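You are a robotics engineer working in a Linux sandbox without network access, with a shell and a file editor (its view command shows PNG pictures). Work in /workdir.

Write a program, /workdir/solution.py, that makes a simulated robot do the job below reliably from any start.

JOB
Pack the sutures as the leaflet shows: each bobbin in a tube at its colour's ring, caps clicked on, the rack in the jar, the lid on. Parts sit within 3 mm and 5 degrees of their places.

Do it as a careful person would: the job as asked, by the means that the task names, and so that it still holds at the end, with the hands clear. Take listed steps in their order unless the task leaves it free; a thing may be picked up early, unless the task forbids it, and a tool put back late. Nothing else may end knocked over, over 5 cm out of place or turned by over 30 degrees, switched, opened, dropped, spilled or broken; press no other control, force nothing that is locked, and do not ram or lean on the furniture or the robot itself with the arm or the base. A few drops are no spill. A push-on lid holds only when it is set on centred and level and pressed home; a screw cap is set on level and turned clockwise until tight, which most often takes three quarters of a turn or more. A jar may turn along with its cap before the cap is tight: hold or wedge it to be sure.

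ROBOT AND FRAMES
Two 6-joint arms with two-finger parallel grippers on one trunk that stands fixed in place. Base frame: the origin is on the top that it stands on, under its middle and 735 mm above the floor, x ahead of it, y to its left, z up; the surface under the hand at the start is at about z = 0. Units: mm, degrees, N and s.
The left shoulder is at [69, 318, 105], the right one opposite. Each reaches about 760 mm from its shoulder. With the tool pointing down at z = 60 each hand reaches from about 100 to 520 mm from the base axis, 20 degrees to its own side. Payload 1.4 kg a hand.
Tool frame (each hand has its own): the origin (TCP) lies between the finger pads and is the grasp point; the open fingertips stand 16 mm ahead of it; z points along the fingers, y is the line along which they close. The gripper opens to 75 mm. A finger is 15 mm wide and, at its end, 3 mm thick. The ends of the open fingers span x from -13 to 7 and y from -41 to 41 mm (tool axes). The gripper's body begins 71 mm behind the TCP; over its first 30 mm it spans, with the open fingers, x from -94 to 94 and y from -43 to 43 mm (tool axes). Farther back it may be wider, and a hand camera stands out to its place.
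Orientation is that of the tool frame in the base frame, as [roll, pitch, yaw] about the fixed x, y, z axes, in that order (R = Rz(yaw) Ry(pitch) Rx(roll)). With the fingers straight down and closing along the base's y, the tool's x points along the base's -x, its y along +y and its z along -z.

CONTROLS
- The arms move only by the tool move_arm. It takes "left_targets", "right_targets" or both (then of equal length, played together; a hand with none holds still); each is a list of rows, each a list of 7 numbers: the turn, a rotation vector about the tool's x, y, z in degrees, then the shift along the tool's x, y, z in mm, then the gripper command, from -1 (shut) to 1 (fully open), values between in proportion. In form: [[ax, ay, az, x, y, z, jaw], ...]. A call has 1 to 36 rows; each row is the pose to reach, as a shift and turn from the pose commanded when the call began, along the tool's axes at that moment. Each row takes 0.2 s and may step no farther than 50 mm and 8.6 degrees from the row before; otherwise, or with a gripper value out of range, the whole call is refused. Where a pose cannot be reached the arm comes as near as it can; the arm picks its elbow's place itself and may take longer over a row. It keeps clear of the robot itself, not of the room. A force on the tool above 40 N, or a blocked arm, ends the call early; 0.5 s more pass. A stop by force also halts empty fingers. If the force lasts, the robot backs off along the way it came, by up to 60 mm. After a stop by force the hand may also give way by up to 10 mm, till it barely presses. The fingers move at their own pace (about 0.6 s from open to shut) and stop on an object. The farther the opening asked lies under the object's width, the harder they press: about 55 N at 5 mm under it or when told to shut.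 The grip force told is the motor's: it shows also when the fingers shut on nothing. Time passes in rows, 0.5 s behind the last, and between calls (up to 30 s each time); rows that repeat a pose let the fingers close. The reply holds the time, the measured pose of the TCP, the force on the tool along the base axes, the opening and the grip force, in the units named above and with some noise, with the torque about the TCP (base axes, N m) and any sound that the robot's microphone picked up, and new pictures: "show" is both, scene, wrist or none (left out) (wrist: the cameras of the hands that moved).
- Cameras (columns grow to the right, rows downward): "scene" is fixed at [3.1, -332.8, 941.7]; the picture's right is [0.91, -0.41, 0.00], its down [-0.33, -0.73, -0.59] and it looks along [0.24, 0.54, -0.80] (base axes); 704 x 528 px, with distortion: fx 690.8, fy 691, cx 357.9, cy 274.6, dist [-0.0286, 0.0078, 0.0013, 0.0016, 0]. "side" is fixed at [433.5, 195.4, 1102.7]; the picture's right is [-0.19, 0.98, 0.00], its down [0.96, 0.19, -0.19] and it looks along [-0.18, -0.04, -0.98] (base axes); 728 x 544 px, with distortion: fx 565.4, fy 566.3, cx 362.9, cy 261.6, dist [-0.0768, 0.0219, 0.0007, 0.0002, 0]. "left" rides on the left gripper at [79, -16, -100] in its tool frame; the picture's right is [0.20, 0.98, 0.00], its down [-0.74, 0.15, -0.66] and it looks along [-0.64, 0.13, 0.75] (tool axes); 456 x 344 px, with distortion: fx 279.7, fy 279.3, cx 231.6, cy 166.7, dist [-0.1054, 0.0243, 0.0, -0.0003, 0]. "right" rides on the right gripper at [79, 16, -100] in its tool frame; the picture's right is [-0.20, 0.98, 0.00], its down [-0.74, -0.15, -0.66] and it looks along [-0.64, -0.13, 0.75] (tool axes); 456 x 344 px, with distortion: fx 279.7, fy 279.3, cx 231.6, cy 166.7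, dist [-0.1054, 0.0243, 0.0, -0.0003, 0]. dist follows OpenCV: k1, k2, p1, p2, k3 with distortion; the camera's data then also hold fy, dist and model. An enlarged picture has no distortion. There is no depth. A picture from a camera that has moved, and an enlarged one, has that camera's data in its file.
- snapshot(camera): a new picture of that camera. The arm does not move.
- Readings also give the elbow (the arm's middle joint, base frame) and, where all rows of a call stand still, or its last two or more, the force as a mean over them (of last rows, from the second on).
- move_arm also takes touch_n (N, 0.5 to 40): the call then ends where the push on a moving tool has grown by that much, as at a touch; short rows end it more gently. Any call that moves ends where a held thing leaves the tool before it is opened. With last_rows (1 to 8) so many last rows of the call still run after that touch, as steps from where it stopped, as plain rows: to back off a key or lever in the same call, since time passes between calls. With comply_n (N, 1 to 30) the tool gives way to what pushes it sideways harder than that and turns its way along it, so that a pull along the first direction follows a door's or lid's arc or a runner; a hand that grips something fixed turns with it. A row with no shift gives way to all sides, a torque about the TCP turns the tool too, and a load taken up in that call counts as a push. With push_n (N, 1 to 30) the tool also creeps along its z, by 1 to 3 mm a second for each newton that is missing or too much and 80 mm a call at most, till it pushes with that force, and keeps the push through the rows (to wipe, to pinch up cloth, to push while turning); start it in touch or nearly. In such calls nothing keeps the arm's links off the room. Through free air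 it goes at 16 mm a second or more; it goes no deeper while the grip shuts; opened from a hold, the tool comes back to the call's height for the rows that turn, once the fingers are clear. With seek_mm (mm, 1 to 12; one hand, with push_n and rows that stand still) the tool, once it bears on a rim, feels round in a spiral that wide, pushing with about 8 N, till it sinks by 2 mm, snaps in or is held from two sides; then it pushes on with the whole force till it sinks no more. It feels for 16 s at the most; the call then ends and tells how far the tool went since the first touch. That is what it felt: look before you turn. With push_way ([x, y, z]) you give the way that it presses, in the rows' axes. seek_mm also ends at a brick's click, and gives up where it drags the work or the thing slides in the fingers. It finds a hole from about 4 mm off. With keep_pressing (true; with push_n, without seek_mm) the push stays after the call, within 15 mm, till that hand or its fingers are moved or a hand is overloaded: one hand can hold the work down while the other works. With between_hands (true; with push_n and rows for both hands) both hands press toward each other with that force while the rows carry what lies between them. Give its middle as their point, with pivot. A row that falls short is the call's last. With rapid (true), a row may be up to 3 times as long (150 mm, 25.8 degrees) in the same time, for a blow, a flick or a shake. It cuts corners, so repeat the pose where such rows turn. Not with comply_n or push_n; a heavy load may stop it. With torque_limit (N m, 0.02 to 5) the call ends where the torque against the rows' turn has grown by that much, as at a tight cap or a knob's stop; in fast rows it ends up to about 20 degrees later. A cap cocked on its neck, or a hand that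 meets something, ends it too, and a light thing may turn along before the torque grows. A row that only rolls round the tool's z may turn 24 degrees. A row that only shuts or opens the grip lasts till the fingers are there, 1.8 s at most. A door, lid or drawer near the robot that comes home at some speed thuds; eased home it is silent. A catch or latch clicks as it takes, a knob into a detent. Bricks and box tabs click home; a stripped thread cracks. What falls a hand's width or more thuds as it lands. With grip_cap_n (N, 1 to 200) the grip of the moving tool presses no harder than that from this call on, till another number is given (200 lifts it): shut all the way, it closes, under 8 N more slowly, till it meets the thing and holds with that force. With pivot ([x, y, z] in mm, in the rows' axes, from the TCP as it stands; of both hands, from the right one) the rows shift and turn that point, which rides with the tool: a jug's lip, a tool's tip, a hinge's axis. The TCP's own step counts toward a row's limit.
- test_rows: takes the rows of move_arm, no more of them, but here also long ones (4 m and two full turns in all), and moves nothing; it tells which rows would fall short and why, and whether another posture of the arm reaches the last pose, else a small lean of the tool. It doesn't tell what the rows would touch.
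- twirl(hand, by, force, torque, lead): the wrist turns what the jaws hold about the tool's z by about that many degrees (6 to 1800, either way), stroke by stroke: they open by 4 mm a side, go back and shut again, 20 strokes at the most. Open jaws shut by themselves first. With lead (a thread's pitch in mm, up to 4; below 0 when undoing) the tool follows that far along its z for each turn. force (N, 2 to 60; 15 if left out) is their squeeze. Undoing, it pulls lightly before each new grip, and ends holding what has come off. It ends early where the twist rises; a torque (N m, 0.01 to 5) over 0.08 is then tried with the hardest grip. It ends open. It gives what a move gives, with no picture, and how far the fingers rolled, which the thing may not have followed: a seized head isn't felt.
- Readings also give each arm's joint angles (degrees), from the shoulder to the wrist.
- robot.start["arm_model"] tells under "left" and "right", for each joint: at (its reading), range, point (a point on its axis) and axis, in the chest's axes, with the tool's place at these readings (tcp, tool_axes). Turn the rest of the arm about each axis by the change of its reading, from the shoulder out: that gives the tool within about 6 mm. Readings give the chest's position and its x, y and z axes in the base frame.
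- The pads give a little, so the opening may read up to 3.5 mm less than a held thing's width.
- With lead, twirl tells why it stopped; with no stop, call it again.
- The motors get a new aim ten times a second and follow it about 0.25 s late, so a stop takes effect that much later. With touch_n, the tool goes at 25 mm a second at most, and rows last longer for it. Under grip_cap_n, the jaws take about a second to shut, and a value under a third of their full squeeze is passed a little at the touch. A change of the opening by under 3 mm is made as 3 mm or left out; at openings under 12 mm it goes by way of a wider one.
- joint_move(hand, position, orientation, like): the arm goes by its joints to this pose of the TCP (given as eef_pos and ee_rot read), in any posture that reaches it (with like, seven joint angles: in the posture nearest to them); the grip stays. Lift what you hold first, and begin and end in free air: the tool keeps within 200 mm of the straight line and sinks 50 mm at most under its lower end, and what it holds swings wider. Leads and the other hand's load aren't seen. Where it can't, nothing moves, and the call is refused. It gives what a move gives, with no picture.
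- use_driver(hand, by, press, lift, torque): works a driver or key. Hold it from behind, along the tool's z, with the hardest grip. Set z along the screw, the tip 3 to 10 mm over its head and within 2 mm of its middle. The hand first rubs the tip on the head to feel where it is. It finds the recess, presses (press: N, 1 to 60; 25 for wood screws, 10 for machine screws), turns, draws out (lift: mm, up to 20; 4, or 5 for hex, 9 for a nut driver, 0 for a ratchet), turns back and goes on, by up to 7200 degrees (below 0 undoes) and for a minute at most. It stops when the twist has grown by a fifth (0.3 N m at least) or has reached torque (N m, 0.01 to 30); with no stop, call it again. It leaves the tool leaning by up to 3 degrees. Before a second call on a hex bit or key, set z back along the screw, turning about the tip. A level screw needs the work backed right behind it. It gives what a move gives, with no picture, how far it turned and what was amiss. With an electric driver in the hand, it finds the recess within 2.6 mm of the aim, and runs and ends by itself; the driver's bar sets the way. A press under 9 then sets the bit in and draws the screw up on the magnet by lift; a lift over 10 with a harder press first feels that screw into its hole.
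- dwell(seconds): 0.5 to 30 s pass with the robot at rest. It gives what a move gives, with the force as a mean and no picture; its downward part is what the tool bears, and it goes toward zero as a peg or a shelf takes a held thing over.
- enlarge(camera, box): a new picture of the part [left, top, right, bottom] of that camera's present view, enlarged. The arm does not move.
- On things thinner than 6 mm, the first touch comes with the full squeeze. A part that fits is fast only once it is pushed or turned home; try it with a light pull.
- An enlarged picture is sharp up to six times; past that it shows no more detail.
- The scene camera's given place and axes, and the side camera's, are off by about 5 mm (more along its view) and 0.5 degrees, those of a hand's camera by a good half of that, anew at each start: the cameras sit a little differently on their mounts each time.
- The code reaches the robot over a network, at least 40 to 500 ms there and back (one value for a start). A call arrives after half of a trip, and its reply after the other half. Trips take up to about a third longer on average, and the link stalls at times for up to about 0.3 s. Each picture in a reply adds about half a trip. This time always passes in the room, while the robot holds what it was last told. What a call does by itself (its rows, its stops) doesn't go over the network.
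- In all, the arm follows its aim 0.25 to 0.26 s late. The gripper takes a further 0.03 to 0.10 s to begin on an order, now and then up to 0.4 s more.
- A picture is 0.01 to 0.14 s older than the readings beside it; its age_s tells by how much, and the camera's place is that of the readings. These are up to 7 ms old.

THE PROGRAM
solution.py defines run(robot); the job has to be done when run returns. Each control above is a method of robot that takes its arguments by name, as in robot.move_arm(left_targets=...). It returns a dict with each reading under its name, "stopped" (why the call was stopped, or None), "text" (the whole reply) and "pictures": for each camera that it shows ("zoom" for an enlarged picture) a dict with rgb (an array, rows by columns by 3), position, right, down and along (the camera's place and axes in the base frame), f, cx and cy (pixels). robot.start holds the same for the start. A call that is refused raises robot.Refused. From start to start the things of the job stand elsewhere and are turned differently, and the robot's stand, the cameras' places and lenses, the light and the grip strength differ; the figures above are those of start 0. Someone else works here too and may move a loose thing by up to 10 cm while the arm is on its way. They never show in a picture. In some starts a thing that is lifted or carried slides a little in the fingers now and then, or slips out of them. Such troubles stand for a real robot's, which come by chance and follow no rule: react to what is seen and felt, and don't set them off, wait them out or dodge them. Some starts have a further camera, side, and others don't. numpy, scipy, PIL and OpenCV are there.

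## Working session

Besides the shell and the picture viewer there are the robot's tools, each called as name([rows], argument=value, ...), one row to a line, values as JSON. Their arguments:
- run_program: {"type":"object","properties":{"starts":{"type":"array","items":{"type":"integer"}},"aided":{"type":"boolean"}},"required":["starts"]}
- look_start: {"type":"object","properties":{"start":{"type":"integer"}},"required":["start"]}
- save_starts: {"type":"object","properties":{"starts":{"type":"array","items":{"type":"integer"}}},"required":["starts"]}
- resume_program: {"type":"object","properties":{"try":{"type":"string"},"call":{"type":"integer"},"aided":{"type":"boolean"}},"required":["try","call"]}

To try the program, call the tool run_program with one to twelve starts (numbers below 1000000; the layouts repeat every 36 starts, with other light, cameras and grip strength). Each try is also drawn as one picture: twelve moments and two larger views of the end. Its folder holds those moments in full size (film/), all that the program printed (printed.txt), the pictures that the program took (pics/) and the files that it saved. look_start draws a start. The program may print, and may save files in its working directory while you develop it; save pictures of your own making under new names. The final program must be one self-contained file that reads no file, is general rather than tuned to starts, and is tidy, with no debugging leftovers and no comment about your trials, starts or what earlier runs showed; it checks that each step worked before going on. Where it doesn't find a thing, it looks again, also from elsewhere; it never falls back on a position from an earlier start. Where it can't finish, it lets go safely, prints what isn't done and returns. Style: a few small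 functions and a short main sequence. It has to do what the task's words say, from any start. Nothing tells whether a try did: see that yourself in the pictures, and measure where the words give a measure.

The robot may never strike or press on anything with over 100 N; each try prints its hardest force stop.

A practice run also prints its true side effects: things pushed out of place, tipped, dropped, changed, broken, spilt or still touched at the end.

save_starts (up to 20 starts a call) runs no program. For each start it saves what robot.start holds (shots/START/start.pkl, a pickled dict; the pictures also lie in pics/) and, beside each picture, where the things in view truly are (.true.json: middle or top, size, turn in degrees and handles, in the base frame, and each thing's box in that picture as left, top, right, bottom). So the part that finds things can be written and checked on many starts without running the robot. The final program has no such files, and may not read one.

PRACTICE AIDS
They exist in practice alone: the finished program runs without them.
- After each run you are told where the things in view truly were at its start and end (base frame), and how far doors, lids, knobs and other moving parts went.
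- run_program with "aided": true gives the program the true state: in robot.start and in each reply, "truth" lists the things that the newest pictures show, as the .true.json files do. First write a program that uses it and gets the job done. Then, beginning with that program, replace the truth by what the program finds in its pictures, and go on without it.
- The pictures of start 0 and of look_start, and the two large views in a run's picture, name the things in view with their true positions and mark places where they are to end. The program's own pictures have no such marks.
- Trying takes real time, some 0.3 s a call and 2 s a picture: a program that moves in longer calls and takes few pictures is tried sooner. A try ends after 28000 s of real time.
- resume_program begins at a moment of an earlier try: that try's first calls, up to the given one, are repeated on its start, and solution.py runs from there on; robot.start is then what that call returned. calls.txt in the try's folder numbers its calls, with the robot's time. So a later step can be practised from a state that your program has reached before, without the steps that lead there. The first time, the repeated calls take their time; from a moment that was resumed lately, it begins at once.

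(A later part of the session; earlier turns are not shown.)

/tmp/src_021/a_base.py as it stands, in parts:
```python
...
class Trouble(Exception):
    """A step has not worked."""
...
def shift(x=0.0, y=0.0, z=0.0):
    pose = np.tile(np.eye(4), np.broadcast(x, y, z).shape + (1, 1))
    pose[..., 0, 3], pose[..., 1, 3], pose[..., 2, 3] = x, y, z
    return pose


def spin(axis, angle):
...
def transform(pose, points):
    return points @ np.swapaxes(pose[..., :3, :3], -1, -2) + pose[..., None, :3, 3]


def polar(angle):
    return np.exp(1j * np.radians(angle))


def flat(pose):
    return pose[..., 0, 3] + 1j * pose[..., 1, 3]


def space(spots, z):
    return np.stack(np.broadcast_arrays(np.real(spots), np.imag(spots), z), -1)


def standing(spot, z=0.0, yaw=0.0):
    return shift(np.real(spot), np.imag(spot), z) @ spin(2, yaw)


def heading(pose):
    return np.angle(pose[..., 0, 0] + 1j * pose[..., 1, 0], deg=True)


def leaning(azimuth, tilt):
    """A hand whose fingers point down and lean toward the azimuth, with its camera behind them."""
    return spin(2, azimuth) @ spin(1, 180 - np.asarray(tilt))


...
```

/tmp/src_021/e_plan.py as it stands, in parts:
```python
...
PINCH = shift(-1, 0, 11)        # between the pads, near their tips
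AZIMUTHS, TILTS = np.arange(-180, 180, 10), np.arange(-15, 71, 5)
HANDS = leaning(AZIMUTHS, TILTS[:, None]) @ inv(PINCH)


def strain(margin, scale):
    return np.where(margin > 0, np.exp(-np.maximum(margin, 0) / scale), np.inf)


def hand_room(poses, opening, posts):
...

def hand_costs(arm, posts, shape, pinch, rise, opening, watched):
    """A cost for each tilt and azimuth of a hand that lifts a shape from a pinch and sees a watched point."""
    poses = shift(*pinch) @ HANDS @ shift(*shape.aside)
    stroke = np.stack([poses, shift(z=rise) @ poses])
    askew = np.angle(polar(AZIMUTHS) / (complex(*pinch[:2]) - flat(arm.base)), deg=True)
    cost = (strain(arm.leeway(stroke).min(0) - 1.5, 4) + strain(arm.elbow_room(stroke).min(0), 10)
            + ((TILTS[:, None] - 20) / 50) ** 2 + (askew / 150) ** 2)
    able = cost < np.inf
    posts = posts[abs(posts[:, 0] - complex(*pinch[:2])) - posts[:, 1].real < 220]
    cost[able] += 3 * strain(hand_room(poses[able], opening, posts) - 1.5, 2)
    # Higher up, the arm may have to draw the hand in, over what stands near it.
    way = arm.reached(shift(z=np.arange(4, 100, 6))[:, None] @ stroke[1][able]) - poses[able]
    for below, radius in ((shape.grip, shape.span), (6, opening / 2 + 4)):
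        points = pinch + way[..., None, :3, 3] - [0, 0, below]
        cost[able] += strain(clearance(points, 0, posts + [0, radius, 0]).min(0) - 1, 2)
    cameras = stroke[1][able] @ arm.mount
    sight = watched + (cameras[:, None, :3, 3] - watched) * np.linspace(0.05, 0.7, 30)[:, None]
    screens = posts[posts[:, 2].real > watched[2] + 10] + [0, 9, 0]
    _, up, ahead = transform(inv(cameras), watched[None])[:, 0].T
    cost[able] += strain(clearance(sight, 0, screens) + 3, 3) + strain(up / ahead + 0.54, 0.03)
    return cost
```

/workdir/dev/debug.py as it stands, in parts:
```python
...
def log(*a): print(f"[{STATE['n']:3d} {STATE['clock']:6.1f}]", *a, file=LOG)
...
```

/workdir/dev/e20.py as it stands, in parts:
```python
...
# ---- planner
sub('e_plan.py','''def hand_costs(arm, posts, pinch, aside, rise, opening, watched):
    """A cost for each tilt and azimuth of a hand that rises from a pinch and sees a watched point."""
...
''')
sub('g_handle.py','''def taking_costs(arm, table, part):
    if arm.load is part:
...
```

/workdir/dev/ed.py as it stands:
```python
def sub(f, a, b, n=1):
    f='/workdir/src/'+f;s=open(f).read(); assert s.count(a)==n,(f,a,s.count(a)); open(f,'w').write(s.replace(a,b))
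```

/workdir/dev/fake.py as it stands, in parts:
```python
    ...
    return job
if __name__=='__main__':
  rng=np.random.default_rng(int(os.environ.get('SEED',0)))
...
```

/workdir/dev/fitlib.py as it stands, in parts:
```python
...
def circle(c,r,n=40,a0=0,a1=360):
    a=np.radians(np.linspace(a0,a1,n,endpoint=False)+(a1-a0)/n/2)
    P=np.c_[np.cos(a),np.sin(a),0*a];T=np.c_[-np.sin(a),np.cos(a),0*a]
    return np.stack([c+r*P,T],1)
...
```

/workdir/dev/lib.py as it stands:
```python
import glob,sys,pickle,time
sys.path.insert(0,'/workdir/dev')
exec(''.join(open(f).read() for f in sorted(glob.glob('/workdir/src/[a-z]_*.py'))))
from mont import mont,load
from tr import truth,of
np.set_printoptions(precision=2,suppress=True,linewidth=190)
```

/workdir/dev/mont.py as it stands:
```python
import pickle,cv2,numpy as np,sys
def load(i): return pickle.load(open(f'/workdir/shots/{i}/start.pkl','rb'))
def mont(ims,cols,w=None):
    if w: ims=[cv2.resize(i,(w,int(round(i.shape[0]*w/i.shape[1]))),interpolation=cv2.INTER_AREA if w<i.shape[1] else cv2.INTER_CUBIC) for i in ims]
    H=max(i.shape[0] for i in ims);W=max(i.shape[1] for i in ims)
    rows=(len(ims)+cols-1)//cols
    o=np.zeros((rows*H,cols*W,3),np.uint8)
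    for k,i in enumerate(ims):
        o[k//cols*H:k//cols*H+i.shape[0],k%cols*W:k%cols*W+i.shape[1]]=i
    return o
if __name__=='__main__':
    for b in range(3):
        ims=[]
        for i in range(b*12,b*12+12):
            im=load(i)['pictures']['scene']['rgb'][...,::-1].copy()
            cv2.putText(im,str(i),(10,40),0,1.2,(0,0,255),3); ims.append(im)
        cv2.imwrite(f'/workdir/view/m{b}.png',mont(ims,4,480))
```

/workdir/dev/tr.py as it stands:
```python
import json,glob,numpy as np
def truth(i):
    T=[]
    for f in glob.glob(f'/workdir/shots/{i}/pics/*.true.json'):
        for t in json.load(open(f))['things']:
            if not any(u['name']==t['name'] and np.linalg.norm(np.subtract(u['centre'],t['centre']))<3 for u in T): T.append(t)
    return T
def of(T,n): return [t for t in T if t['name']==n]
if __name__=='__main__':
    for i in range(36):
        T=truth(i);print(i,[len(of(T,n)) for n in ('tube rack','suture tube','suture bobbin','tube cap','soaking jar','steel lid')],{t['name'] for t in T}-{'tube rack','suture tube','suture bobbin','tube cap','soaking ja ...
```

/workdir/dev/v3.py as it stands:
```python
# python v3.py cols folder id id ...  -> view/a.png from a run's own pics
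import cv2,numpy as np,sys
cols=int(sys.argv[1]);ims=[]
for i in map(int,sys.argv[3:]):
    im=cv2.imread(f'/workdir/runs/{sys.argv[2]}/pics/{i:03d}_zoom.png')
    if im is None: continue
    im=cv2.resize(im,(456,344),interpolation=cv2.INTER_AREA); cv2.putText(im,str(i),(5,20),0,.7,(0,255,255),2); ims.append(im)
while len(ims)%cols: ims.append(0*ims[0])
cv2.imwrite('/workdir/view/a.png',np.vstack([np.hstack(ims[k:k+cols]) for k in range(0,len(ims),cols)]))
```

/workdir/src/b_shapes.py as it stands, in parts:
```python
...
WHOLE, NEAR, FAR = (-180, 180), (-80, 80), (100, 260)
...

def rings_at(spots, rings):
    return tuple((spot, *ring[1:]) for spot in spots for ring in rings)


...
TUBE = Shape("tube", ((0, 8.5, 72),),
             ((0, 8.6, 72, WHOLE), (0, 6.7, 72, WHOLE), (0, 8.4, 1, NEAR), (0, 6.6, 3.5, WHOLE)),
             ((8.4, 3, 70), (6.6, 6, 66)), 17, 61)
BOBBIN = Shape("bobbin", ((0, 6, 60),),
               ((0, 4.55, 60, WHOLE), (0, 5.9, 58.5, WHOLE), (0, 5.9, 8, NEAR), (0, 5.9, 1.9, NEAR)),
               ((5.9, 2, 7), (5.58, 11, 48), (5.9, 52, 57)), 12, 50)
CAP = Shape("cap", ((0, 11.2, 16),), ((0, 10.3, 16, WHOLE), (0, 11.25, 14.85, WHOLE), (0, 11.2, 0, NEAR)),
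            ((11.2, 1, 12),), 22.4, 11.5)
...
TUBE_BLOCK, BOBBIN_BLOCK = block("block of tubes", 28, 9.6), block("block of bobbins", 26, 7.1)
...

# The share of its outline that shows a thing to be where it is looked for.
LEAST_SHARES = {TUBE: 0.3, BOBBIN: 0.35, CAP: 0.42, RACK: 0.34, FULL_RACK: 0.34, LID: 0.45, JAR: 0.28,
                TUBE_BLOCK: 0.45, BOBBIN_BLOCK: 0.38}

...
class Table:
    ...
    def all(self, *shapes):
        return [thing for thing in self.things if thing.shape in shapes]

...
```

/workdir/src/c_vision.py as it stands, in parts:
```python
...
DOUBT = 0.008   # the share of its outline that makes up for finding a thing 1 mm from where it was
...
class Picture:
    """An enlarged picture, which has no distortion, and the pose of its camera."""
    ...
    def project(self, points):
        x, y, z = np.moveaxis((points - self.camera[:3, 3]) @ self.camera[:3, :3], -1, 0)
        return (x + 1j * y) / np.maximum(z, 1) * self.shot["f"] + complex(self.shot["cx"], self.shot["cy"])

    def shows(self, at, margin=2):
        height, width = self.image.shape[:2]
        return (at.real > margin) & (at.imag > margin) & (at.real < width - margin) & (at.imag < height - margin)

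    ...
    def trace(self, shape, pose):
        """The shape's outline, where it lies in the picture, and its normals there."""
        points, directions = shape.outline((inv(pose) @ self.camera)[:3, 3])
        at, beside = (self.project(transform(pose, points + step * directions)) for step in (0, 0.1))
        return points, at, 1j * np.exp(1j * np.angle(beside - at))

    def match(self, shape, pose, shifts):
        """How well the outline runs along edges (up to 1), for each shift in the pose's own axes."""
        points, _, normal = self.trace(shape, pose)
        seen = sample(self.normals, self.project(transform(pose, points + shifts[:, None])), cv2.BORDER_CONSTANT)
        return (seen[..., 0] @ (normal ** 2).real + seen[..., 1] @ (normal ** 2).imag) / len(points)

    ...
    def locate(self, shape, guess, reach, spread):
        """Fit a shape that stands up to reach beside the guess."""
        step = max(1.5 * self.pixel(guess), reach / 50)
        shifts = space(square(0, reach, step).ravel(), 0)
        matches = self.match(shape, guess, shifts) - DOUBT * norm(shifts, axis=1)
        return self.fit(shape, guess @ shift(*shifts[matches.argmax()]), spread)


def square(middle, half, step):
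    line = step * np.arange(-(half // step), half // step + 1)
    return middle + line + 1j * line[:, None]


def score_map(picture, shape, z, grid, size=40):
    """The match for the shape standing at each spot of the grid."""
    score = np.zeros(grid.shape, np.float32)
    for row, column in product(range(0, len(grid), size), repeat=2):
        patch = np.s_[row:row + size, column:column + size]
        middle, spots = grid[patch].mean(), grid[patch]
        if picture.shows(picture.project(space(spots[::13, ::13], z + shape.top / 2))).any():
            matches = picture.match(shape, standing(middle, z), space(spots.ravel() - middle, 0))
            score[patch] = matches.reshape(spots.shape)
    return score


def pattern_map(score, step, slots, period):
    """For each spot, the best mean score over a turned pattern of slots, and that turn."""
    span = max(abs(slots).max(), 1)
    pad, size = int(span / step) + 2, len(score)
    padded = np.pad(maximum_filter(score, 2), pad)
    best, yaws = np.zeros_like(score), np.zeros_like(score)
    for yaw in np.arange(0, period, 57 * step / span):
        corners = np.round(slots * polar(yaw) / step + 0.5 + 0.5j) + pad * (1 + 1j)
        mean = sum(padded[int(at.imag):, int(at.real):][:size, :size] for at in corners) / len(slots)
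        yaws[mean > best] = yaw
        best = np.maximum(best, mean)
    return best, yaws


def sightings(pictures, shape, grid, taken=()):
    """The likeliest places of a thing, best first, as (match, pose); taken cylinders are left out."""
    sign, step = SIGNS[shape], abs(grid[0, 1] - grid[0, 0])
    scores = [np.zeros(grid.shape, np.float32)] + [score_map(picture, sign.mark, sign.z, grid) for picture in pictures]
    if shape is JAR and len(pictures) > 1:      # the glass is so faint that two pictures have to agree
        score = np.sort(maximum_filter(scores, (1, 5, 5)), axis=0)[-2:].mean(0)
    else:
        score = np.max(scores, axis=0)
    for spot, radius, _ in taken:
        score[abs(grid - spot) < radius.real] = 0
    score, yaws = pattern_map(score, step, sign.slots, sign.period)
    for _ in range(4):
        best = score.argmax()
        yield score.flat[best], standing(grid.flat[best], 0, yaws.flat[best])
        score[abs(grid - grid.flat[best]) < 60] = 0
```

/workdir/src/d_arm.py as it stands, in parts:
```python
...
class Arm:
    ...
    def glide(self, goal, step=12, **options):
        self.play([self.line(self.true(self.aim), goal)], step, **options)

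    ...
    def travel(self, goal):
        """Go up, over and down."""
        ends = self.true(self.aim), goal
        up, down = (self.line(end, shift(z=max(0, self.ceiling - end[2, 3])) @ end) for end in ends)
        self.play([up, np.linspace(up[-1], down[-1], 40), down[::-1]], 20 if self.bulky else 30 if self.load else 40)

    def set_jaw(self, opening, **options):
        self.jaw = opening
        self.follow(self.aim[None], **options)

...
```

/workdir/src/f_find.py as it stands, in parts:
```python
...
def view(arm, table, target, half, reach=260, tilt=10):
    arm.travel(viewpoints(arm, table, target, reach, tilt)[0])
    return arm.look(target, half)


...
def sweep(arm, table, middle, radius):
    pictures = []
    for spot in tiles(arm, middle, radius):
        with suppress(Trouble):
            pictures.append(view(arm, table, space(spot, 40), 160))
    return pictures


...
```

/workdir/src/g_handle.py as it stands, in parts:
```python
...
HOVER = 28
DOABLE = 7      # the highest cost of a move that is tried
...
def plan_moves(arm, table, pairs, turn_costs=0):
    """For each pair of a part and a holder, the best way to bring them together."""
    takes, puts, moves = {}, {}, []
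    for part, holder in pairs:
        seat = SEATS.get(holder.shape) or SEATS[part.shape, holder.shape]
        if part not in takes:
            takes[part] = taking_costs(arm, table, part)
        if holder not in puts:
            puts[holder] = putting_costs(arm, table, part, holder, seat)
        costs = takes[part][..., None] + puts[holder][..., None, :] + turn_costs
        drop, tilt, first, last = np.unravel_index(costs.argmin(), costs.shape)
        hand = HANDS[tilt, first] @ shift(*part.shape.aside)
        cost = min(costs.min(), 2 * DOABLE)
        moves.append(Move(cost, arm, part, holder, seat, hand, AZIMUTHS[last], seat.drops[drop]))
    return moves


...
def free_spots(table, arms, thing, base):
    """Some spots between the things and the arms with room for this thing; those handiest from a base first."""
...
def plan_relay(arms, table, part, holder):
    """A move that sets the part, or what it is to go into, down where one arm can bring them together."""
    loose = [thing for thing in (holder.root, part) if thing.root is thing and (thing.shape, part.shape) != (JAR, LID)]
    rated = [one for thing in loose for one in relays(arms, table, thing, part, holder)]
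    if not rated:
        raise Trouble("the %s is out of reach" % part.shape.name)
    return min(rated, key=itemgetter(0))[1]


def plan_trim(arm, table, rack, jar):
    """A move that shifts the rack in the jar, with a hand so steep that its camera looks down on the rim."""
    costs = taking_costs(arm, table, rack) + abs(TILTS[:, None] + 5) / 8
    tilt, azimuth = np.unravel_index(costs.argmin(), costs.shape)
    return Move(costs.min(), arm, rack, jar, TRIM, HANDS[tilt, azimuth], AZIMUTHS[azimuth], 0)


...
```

View /workdir/view/a.png

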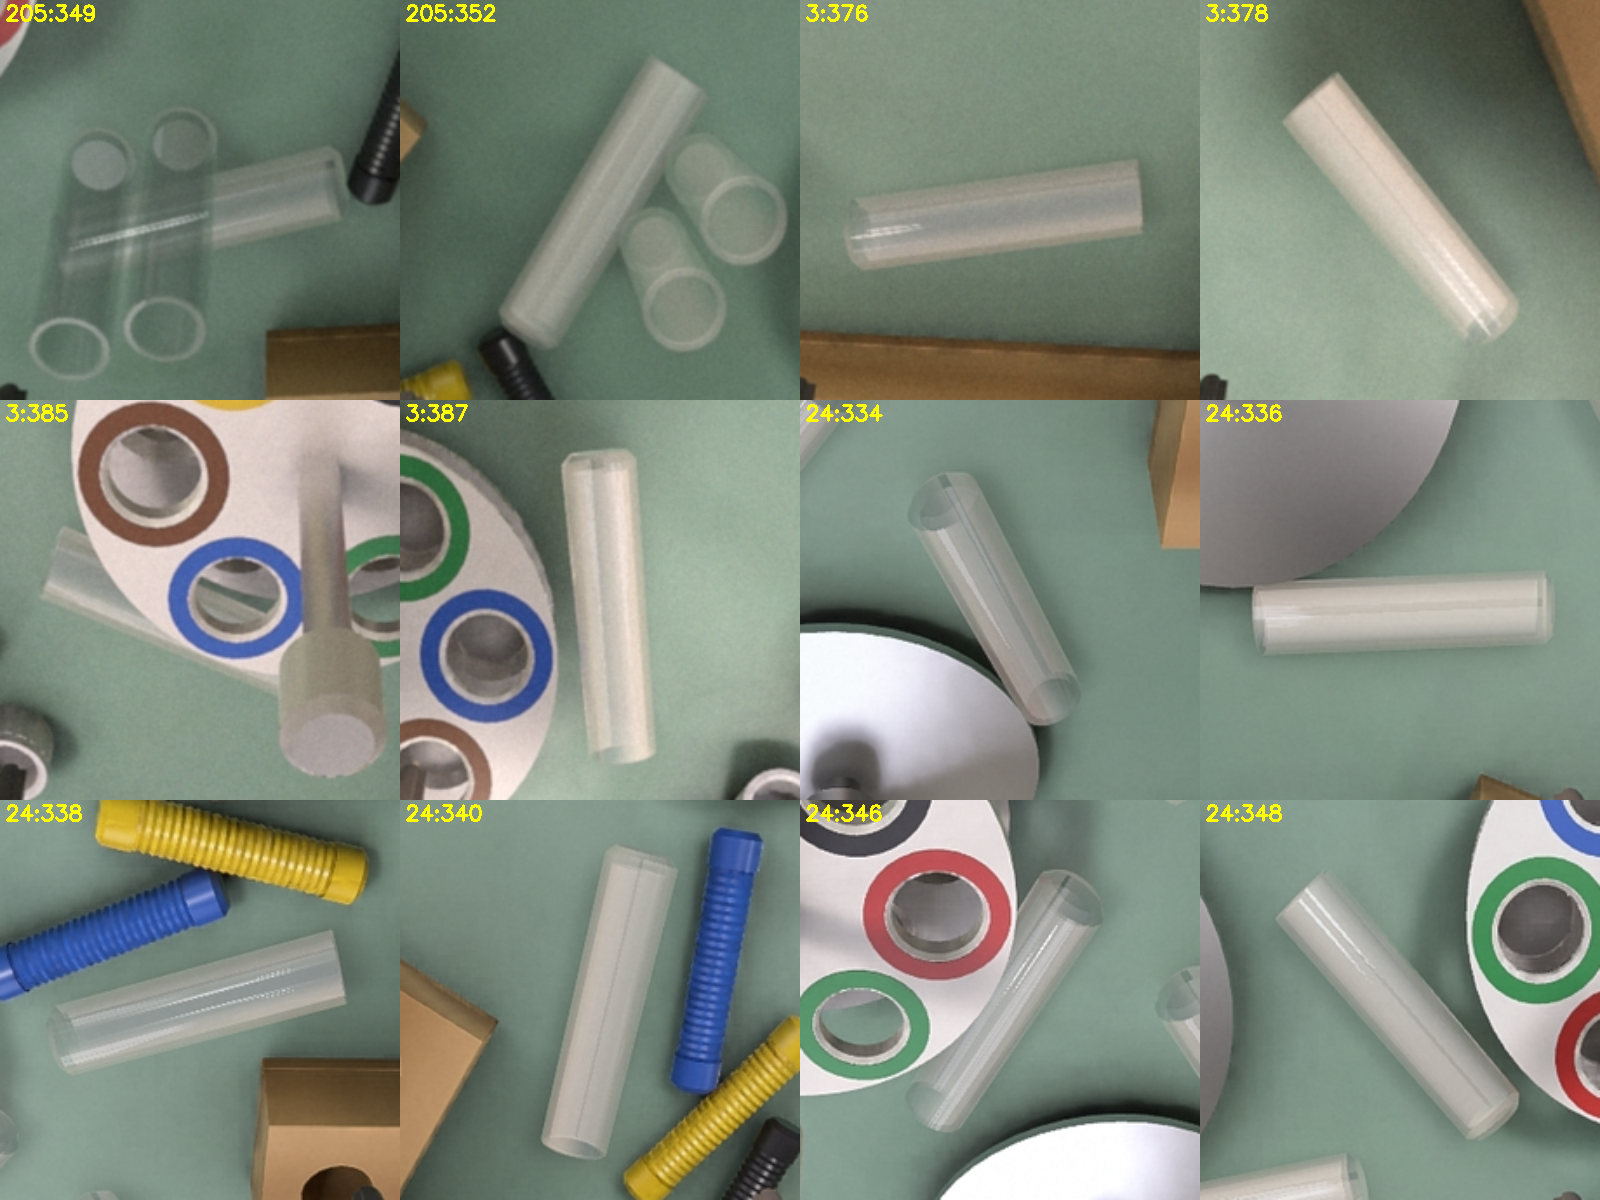

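```bash
cd /workdir/dev
cat > y4.py <<'EOF'
from lib import *
from dataclasses import dataclass
@dataclass(frozen=True, eq=False)
class Fallen(Shape):
    upright: Shape = None
    form: Shape = None
    lie: np.ndarray = None
    def outline(self, eye):
        points, directions = self.form.outline(transform(inv(self.lie), eye[None])[0])
        return transform(self.lie, points), directions @ self.lie[:3, :3].T
def lying(shape, form):
    r=shape.width/2
    posts=tuple((x-shape.grip,r,2*r) for x in np.linspace(r,shape.top-r,6))
    return Fallen('lying '+shape.name,posts,width=shape.width,grip=r+2,upright=shape,form=form,lie=shift(z=r)@spin(1,90)@shift(z=-shape.grip))
def score_map2(picture, shape, z, grid, yaw=0, size=40):
    score = np.zeros(grid.shape, np.float32)
    for row, column in product(range(0, len(grid), size), repeat=2):
        patch = np.s_[row:row + size, column:column + size]
        middle, spots = grid[patch].mean(), grid[patch]
        if picture.shows(picture.project(space(spots[::13, ::13], z + shape.top / 2))).any():
            matches = picture.match(shape, standing(middle, z, yaw), space((spots.ravel() - middle)/polar(yaw), 0))
            score[patch] = matches.reshape(spots.shape)
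    return score
def state(s,run='024'): return pickle.load(open(f'../runs/{run}_start{s}/state.pkl','rb'))
def pic(S,i):
    sh=dict(S['shots'][i]);sh['rgb']=cv2.imdecode(sh['rgb'],1);return Picture(sh,S['cams'][i])
def draw(p,items,size=300,half=None):
    im=np.ascontiguousarray(p.shot['rgb'][...,::-1]);k=3;im=cv2.resize(im,None,fx=k,fy=k,interpolation=cv2.INTER_CUBIC)
    for shape,pose in items:
        _,at,_=p.trace(shape,pose)
        for a in at: cv2.circle(im,(int(a.real*k+k/2),int(a.imag*k+k/2)),1,(255,0,255),-1)
    c=at.mean()*k;h=int(half or max(abs(at*k-c).max()*1.3,40))
    im=cv2.getRectSubPix(im,(2*h,2*h),(float(c.real),float(c.imag)));return cv2.resize(im,(size,size),interpolation=cv2.INTER_AREA)
def sheet(ims,cols):
    ims=list(ims)
    while len(ims)%cols: ims.append(0*ims[0])
    cv2.imwrite('/workdir/view/a.png',np.vstack([np.hstack(ims[k:k+cols]) for k in range(0,len(ims),cols)]))
if __name__=='__main__':
  ims=[]
  for s in (205,3,24):
    S=state(s);P=[pic(S,i) for i in S['sweep']]
    rack=[p for p in S['posts'] if p[1]==47][0][0];grid=square(rack,350,1.5)
    t0=time.time()
    sc=np.array([score_map2(p,CAP,2,grid) for p in P]);m=maximum_filter(sc,(1,3,3));score=np.sort(m,0)[-2:].mean(0)
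    print(s,time.time()-t0)
    for _ in range(10):
        b=score.argmax();sp=grid.flat[b];k=m.reshape(len(P),-1)[:,b].argmax()
        im=draw(P[k],[(CAP,standing(sp,2))],180);cv2.putText(im,f'{score.flat[b]:.2f} {sp:.0f}',(2,14),0,.45,(0,255,255),1);ims.append(im)
        score[abs(grid-sp)<20]=0
  sheet(ims,10)
EOF
python y4.py
```

```text
205 11.884183168411255
3 9.150475978851318
24 10.99033522605896
```

View /workdir/view/a.png

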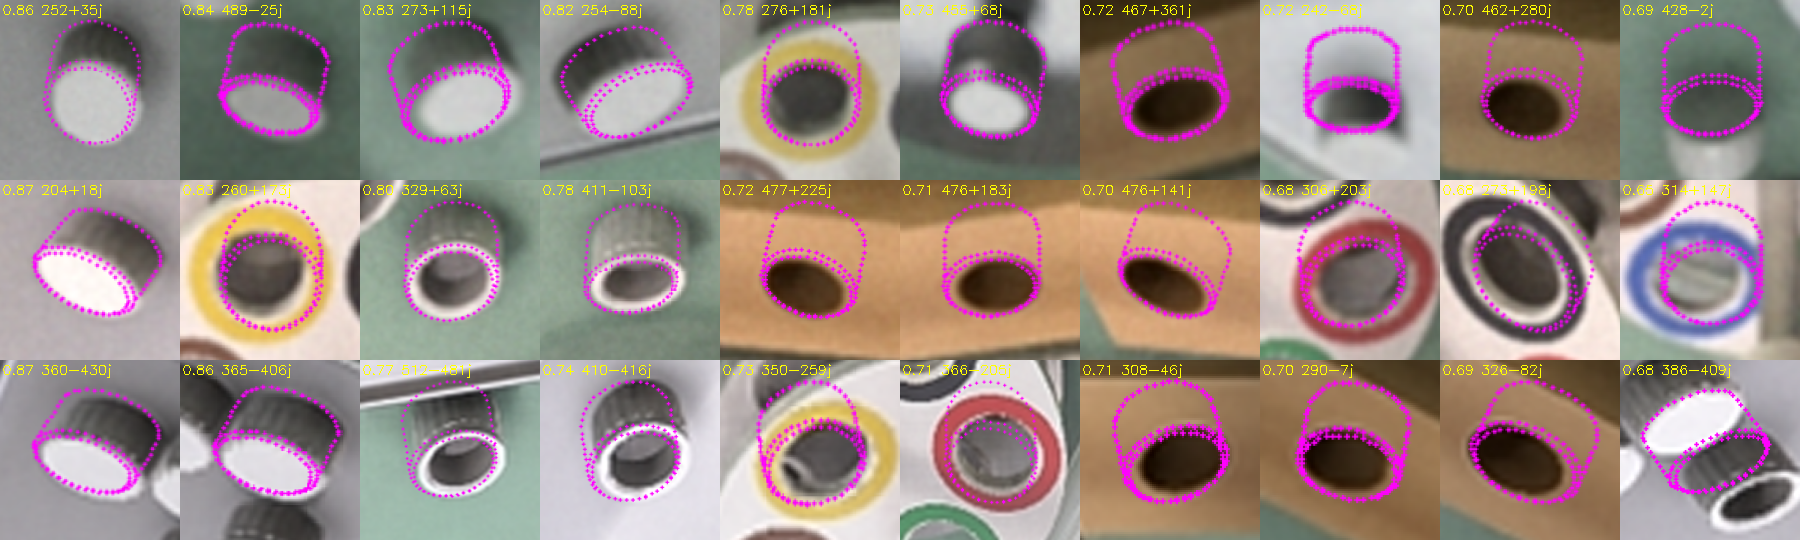

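```bash
cd /workdir/dev; cat > y5.py <<'EOF'
from y4 import *
SIDE=(-90,90)
forms={
 'plain':TUBE,
 'b':replace(TUBE,rings=((0,8.5,72,WHOLE),(0,6.7,72,WHOLE),(0,8.5,2,WHOLE),(0,6.6,0,WHOLE)),walls=((8.5,2,72),)),
 'c':replace(TUBE,rings=((0,8.5,72,WHOLE),(0,6.6,0,WHOLE)),walls=((8.5,2,72),(8.5,70.3,71.7),(8.5,70.3,71.7)),lines=[((0,s*8.2,1.7),(0,s*6.8,.3),8) for s in(1,-1)]),
 'ends':replace(TUBE,rings=(),walls=((8.5,70.3,71.7),),lines=[((0,s*8.2,1.7),(0,s*6.8,.3),4) for s in(1,-1)]),
}
L={k:lying(TUBE,f) for k,f in forms.items()}
flip=lambda P:P@shift(-50)@spin(2,180)
ims=[]
for s in (205,3,24):
    S=state(s)
    for i,t in S['close']:
        if 'tube' not in t['name']: continue
        p=pic(S,i);c=complex(*t['centre'][:2])
        yaw=max(range(0,180,3),key=lambda y:p.match(L['b'],standing(c+25*polar(y),0,y),space(square(0,5,.5).ravel(),0)).max())
        P=standing(c+25*polar(yaw),0,yaw);out=[]
        for k in ('plain','b','c'):
            r=[p.locate(L[k],q,5,(3,3,2,.3,.3,4)) for q in(P,flip(P))]
            out.append(f'{k} {r[0][1]:.2f} {r[1][1]:.2f} {r[0][1]-r[1][1]:+.2f}')
        near=space(square(0,.5,.25).ravel(),0)
        e=[p.match(L['ends'],q[0],near).max() for q in r]
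        print(s,i,t['yaw'],yaw,*out,'ends',np.round(e,2),sep=' | ')
        k=int(e[1]>e[0]);im=draw(p,[(L['c'],r[k][0])],400);cv2.putText(im,f'{s}:{i}',(2,14),0,.45,(0,255,255),1);ims.append(im)
sheet(ims,4)
EOF
python y5.py
```

```text
205 | 349 | -171.0 | 99 | plain 0.36 0.35 +0.01 | b 0.42 0.46 -0.03 | c 0.47 0.42 +0.05 | ends | [0.55 0.25]
205 | 352 | -171.0 | 99 | plain 0.57 0.68 -0.11 | b 0.55 0.72 -0.18 | c 0.65 0.71 -0.06 | ends | [0.45 0.85]
3 | 376 | 11.0 | 102 | plain 0.71 0.62 +0.09 | b 0.71 0.56 +0.15 | c 0.70 0.67 +0.03 | ends | [0.53 0.35]
3 | 378 | 11.0 | 102 | plain 0.69 0.62 +0.07 | b 0.67 0.55 +0.12 | c 0.75 0.60 +0.14 | ends | [0.65 0.41]
3 | 385 | -54.0 | 72 | plain 0.31 0.26 +0.05 | b 0.39 0.33 +0.06 | c 0.35 0.32 +0.03 | ends | [-0.08  0.11]
3 | 387 | -54.0 | 36 | plain 0.64 0.63 +0.01 | b 0.57 0.64 -0.06 | c 0.58 0.79 -0.21 | ends | [0.04 0.89]
24 | 334 | 141.0 | 51 | plain 0.64 0.63 +0.01 | b 0.75 0.63 +0.12 | c 0.73 0.75 -0.02 | ends | [0.83 0.63]
24 | 336 | 141.0 | 51 | plain 0.67 0.64 +0.03 | b 0.75 0.72 +0.03 | c 0.73 0.69 +0.04 | ends | [0.73 0.44]
24 | 338 | -135.0 | 135 | plain 0.72 0.60 +0.12 | b 0.74 0.58 +0.15 | c 0.76 0.64 +0.12 | ends | [0.75 0.27]
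24 | 340 | -135.0 | 135 | plain 0.69 0.62 +0.07 | b 0.76 0.69 +0.07 | c 0.86 0.74 +0.12 | ends | [0.91 0.93]
24 | 346 | 80.0 | 171 | plain 0.51 0.57 -0.06 | b 0.53 0.66 -0.14 | c 0.62 0.67 -0.05 | ends | [0.48 0.82]
24 | 348 | 80.0 | 171 | plain 0.64 0.71 -0.07 | b 0.64 0.79 -0.15 | c 0.70 0.77 -0.07 | ends | [0.51 0.84]
```

View /workdir/view/a.png

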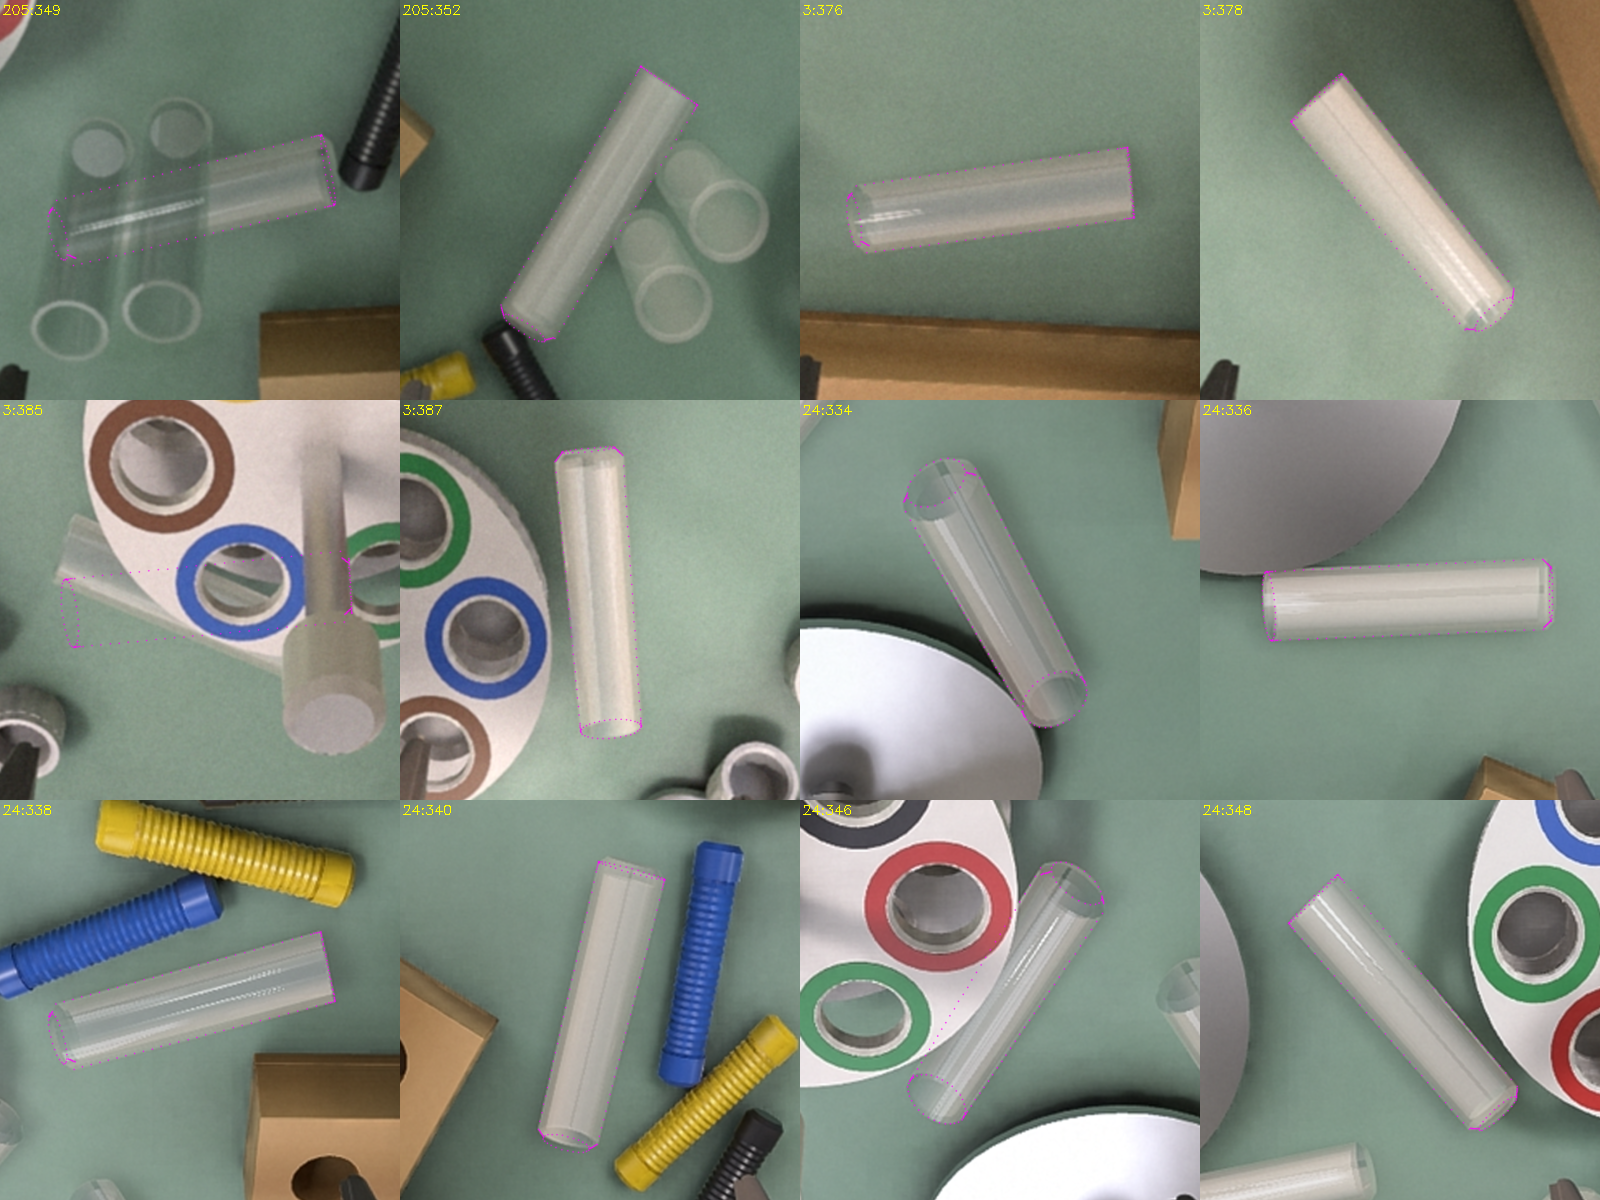

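```bash
cd /workdir/dev; python - <<'EOF'
from ed import sub
sub('b_shapes.py','''def rings_at(spots, rings):''','''@dataclass(frozen=True, eq=False)
class Fallen(Shape):
    """A part that is not upright, described from the spot under its pinch."""
    form: Shape = None      # the part, with the edges that now show
    lie: np.ndarray = None  # the pose of that
    stride: int = 1         # thins out the outline for a quick search

    def outline(self, eye):
        points, directions = self.form.outline(transform(inv(self.lie), eye[None])[0])
        return transform(self.lie, points)[::self.stride], (directions @ self.lie[:3, :3].T)[::self.stride]


def lying(shape, *rings):
    """A part on its side, with its top toward its heading."""
    radius = shape.width / 2
    form = replace(shape, rings=tuple((0, *ring, WHOLE) for ring in rings))
    posts = tuple((x - shape.grip, radius, shape.width) for x in np.linspace(0, shape.top, 9))
    return Fallen("fallen " + shape.name, posts, width=shape.width, grip=max(radius, 8.5), form=form,
                  lie=shift(z=radius) @ spin(1, 90) @ shift(z=-shape.grip))


def rings_at(spots, rings):''')
sub('b_shapes.py','''# The share of its outline that shows''','''LYING = {TUBE: lying(replace(TUBE, walls=((8.5, 2, 72),)), (8.5, 72), (6.7, 72), (8.5, 2), (6.6, 0)),
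         BOBBIN: lying(BOBBIN, (4.55, 60), (4.55, 0)),
         CAP: lying(CAP, (10.3, 16), (11.2, 0), (8.5, 0))}
UPTURNED_CAP = replace(LYING[CAP], posts=CAP.posts, grip=9.5, lie=shift(z=CAP.top) @ spin(1, 180))

# The share of its outline that shows''')
sub('b_shapes.py','''TUBE_BLOCK: 0.45, BOBBIN_BLOCK: 0.38}''','''TUBE_BLOCK: 0.45, BOBBIN_BLOCK: 0.38, **dict.fromkeys([*LYING.values(), UPTURNED_CAP], 0.35)}''')
sub('c_vision.py','''def score_map(picture, shape, z, grid, size=40):''','''def score_map(picture, shape, z, grid, yaw=0, size=40):''')
sub('c_vision.py','''picture.match(shape, standing(middle, z), space(spots.ravel() - middle, 0))''','''picture.match(shape, standing(middle, z, yaw), space((spots.ravel() - middle) / polar(yaw), 0))''')
sub('c_vision.py','''def pattern_map(''','''def agreement(scores, size):
    """At each spot, the mean of the two best score maps, which may be a little apart."""
    return np.sort(maximum_filter(scores, (1, size, size)), axis=0)[-2:].mean(0)


def pattern_map(''')
sub('c_vision.py','''        score = np.sort(maximum_filter(scores, (1, 5, 5)), axis=0)[-2:].mean(0)
''','''        score = agreement(scores, 5)
''')
sub('e_plan.py','''AZIMUTHS, TILTS = np.arange(-180, 180, 10), np.arange(-15, 71, 5)
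HANDS = leaning(AZIMUTHS, TILTS[:, None]) @ inv(PINCH)

''','''AZIMUTHS, TILTS = np.arange(-180, 180, 10), np.arange(-15, 71, 5)


def pinching(azimuth, tilt):
    """The tool's pose from its pinch."""
    return leaning(azimuth, tilt) @ inv(PINCH)

''')
sub('e_plan.py','''def hand_costs(arm, posts, shape, pinch, rise, opening, watched):''','''def hand_costs(arm, posts, shape, pinch, rise, opening, watched, tilts=TILTS, azimuths=AZIMUTHS):''')
sub('e_plan.py','''shift(*pinch) @ HANDS @ shift''','''shift(*pinch) @ pinching(azimuths, tilts[:, None]) @ shift''')
sub('e_plan.py','''polar(AZIMUTHS) /''','''polar(azimuths) /''')
sub('e_plan.py','''((TILTS[:, None] - 20) / 50)''','''((tilts[:, None] - 20) / 50)''')
sub('g_handle.py','''HANDS[tilt, first] @ shift''','''pinching(AZIMUTHS[first], TILTS[tilt]) @ shift''')
sub('g_handle.py','''TRIM, HANDS[tilt, azimuth], AZIMUTHS[azimuth], 0)''','''TRIM, pinching(AZIMUTHS[azimuth], TILTS[tilt]), AZIMUTHS[azimuth], 0)''')
EOF
cat > ../src/g_lost.py <<'EOF'
# ---------------------------------------------------------------- parts that have been dropped

ON_TOP, ON_BLOCK = 1, 27        # heights at which a dropped part may stand
RIGHTING = np.array([-35, -30, -25])    # tilts of a hand that can turn a lying part upright
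SURE = 0.5                      # share of its outline that shows a dropped part


def stances(pictures, upright, grid, posts):
    """The ways that a dropped part may have come to rest, as (match, shape, pose), likeliest first."""
    tries = [(upright, ON_TOP, 0), (upright, ON_BLOCK, 0)] + [(UPTURNED_CAP, ON_TOP, 0)] * (upright is CAP)
    found = []
    for shape, z, yaw in tries + [(LYING[upright], ON_TOP, yaw) for yaw in range(0, 180, 7)]:
        mark = replace(shape, stride=3) if shape is LYING[upright] else shape
        score = agreement([score_map(picture, mark, z, grid, yaw) for picture in pictures], 2)
        for spot, radius, _ in posts[posts[:, 2].real > z + 9]:
            score[abs(grid - spot) < 0.75 * radius.real] = 0
        found.append((score.max(), shape, standing(grid.flat[score.argmax()], z, yaw)))
    return sorted(found, key=itemgetter(0), reverse=True)


def middle(shape, pose):
    return flat(pose @ standing(np.mean([spot for spot, _, _ in shape.posts])))


def examine(pictures, upright, spot, posts):
    """What lies at a spot, as two close pictures show it: (share of its outline, shape, pose)."""
    guesses = {shape: pose for _, shape, pose in stances(pictures, upright, square(spot, 40, 1.0), posts)[::-1]}
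    shape = LYING[upright]
    flipped = guesses[shape] @ standing(2 * middle(shape, np.eye(4)), 0, 180)
    rated = []
    for shape, guess in [*guesses.items(), (shape, flipped)]:
        poses, shares = zip(*(picture.locate(shape, guess, 3, (3, 3, 2, 0.5, 0.5, 4)) for picture in pictures))
        rated.append((np.mean(shares) - 2 * DOUBT * abs(flat(poses[0]) - flat(poses[1])), shape, poses[np.argmax(shares)]))
    log('EXAMINED', np.round(spot), [(round(r, 2), s.name + '^' * (s is UPTURNED_CAP), np.round(p[:3, 3]).tolist(), round(heading(p))) for r, s, p in rated])
    return max(rated, key=itemgetter(0))


def two_views(arm, table, spot, half):
    return [view(arm, table, space(spot, 15), half, 400, tilt) for tilt in (20, -15)]


def seek(arm, table, part, upright, spot):
    """Look for a dropped part ever farther around a spot, and note how it lies. Tells whether it is found."""
    posts, tried = table.posts(part), []
    for radius in (0, 150, 350):
        with suppress(Trouble):
            pictures = sweep(arm, table, spot, radius) if radius else two_views(arm, table, spot, 160)
            found = stances(pictures, upright, square(spot, radius + 130, 1.5), posts)
            log('STANCES', radius, [(round(float(m), 2), s.name + '^' * (s is UPTURNED_CAP), np.round(middle(s, p)), p[2, 3]) for m, s, p in found[:8]])
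            for guess in [middle(shape, pose) for match, shape, pose in found if match > 0.4][:12]:
                if all(abs(guess - other) > 20 for other in tried):
                    tried.append(guess)
                    share, shape, pose = examine(two_views(arm, table, guess, 60), upright, guess, posts)
                    if share > SURE:
                        part.shape, part.on, part.local, part.level = shape, table, pose, pose[2, 3]
                        return True
    return False


def low_costs(arm, table, part, pinch, tilts, azimuths):
    """The costs of hands that take a fallen part, or leave it, straight up from a pinch."""
    slim = replace(part.shape, posts=((0, 0, 0),))
    return hand_costs(arm, table.posts(part), slim, pinch, HOVER, slim.width + 12, pinch, tilts, azimuths)


def plan_pick(arms, table, part):
    """How to take a fallen part, if can be so that it can be turned upright: (arm, azimuth, tilt, whether so)."""
    along = np.array([heading(part.pose)])
    choices = [(RIGHTING, along, True), (np.arange(-30, 31, 5), along + [0, 180], False)]
    for tilts, azimuths, righting in [(np.array([45]), AZIMUTHS, False)] if part.shape is UPTURNED_CAP else choices:
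        costs = np.array([low_costs(arm, table, part, part.at(part.shape.grip), tilts, azimuths) for arm in arms])
        arm, tilt, azimuth = np.unravel_index(costs.argmin(), costs.shape)
        if costs.min() < DOABLE:
            return arms[arm], azimuths[azimuth], tilts[tilt], righting
    raise Trouble("the %s is out of reach" % part.shape.name)


def plan_lay(arm, table, part, tilt):
    """The tool's pose that lays a fallen part across the arm's reach, where either of its ends can be taken."""
    rated = []
    for rank, spot in enumerate(free_spots(table, [arm], part, flat(arm.base))):
        pinch = space(spot, max(part.shape.grip, part.shape.width / 2) + 1.5)
        azimuths = np.angle(spot - flat(arm.base), deg=True) + np.array([90, -90])
        lays, takes = low_costs(arm, table, part, pinch, np.array([tilt, RIGHTING[1]]), azimuths)
        rated.append((max(lays.min(), *takes) + rank / 20, shift(*pinch) @ pinching(azimuths[lays.argmin()], tilt)))
    cost, pose = min(rated, key=itemgetter(0), default=(np.inf, None))
    if cost > DOABLE:
        raise Trouble("there is no room for the %s" % part.shape.name)
    return pose


def lay(arm, goal):
    with suppress(Trouble):
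        arm.travel(shift(z=HOVER) @ goal)
        arm.glide(goal, 3, touch_n=10)
    arm.set_jaw(arm.load.shape.width + 10)
    arm.load = None
    arm.glide(shift(z=HOVER) @ arm.pose, 8)


EOF
ls ../src; grep -n HANDS ../src/* *.py | head
```

```text
a_base.py
b_shapes.py
c_vision.py
d_arm.py
e_plan.py
f_find.py
g_handle.py
g_lost.py
h_job.py
e20.py:28:    poses = shift(*pinch) @ HANDS @ shift(*aside)
e20.py:31:    poses = shift(*pinch) @ HANDS @ shift(*shape.aside)
x_drop.py:14:                take(arm, part, HANDS[t, a], HOVER + 5)
```

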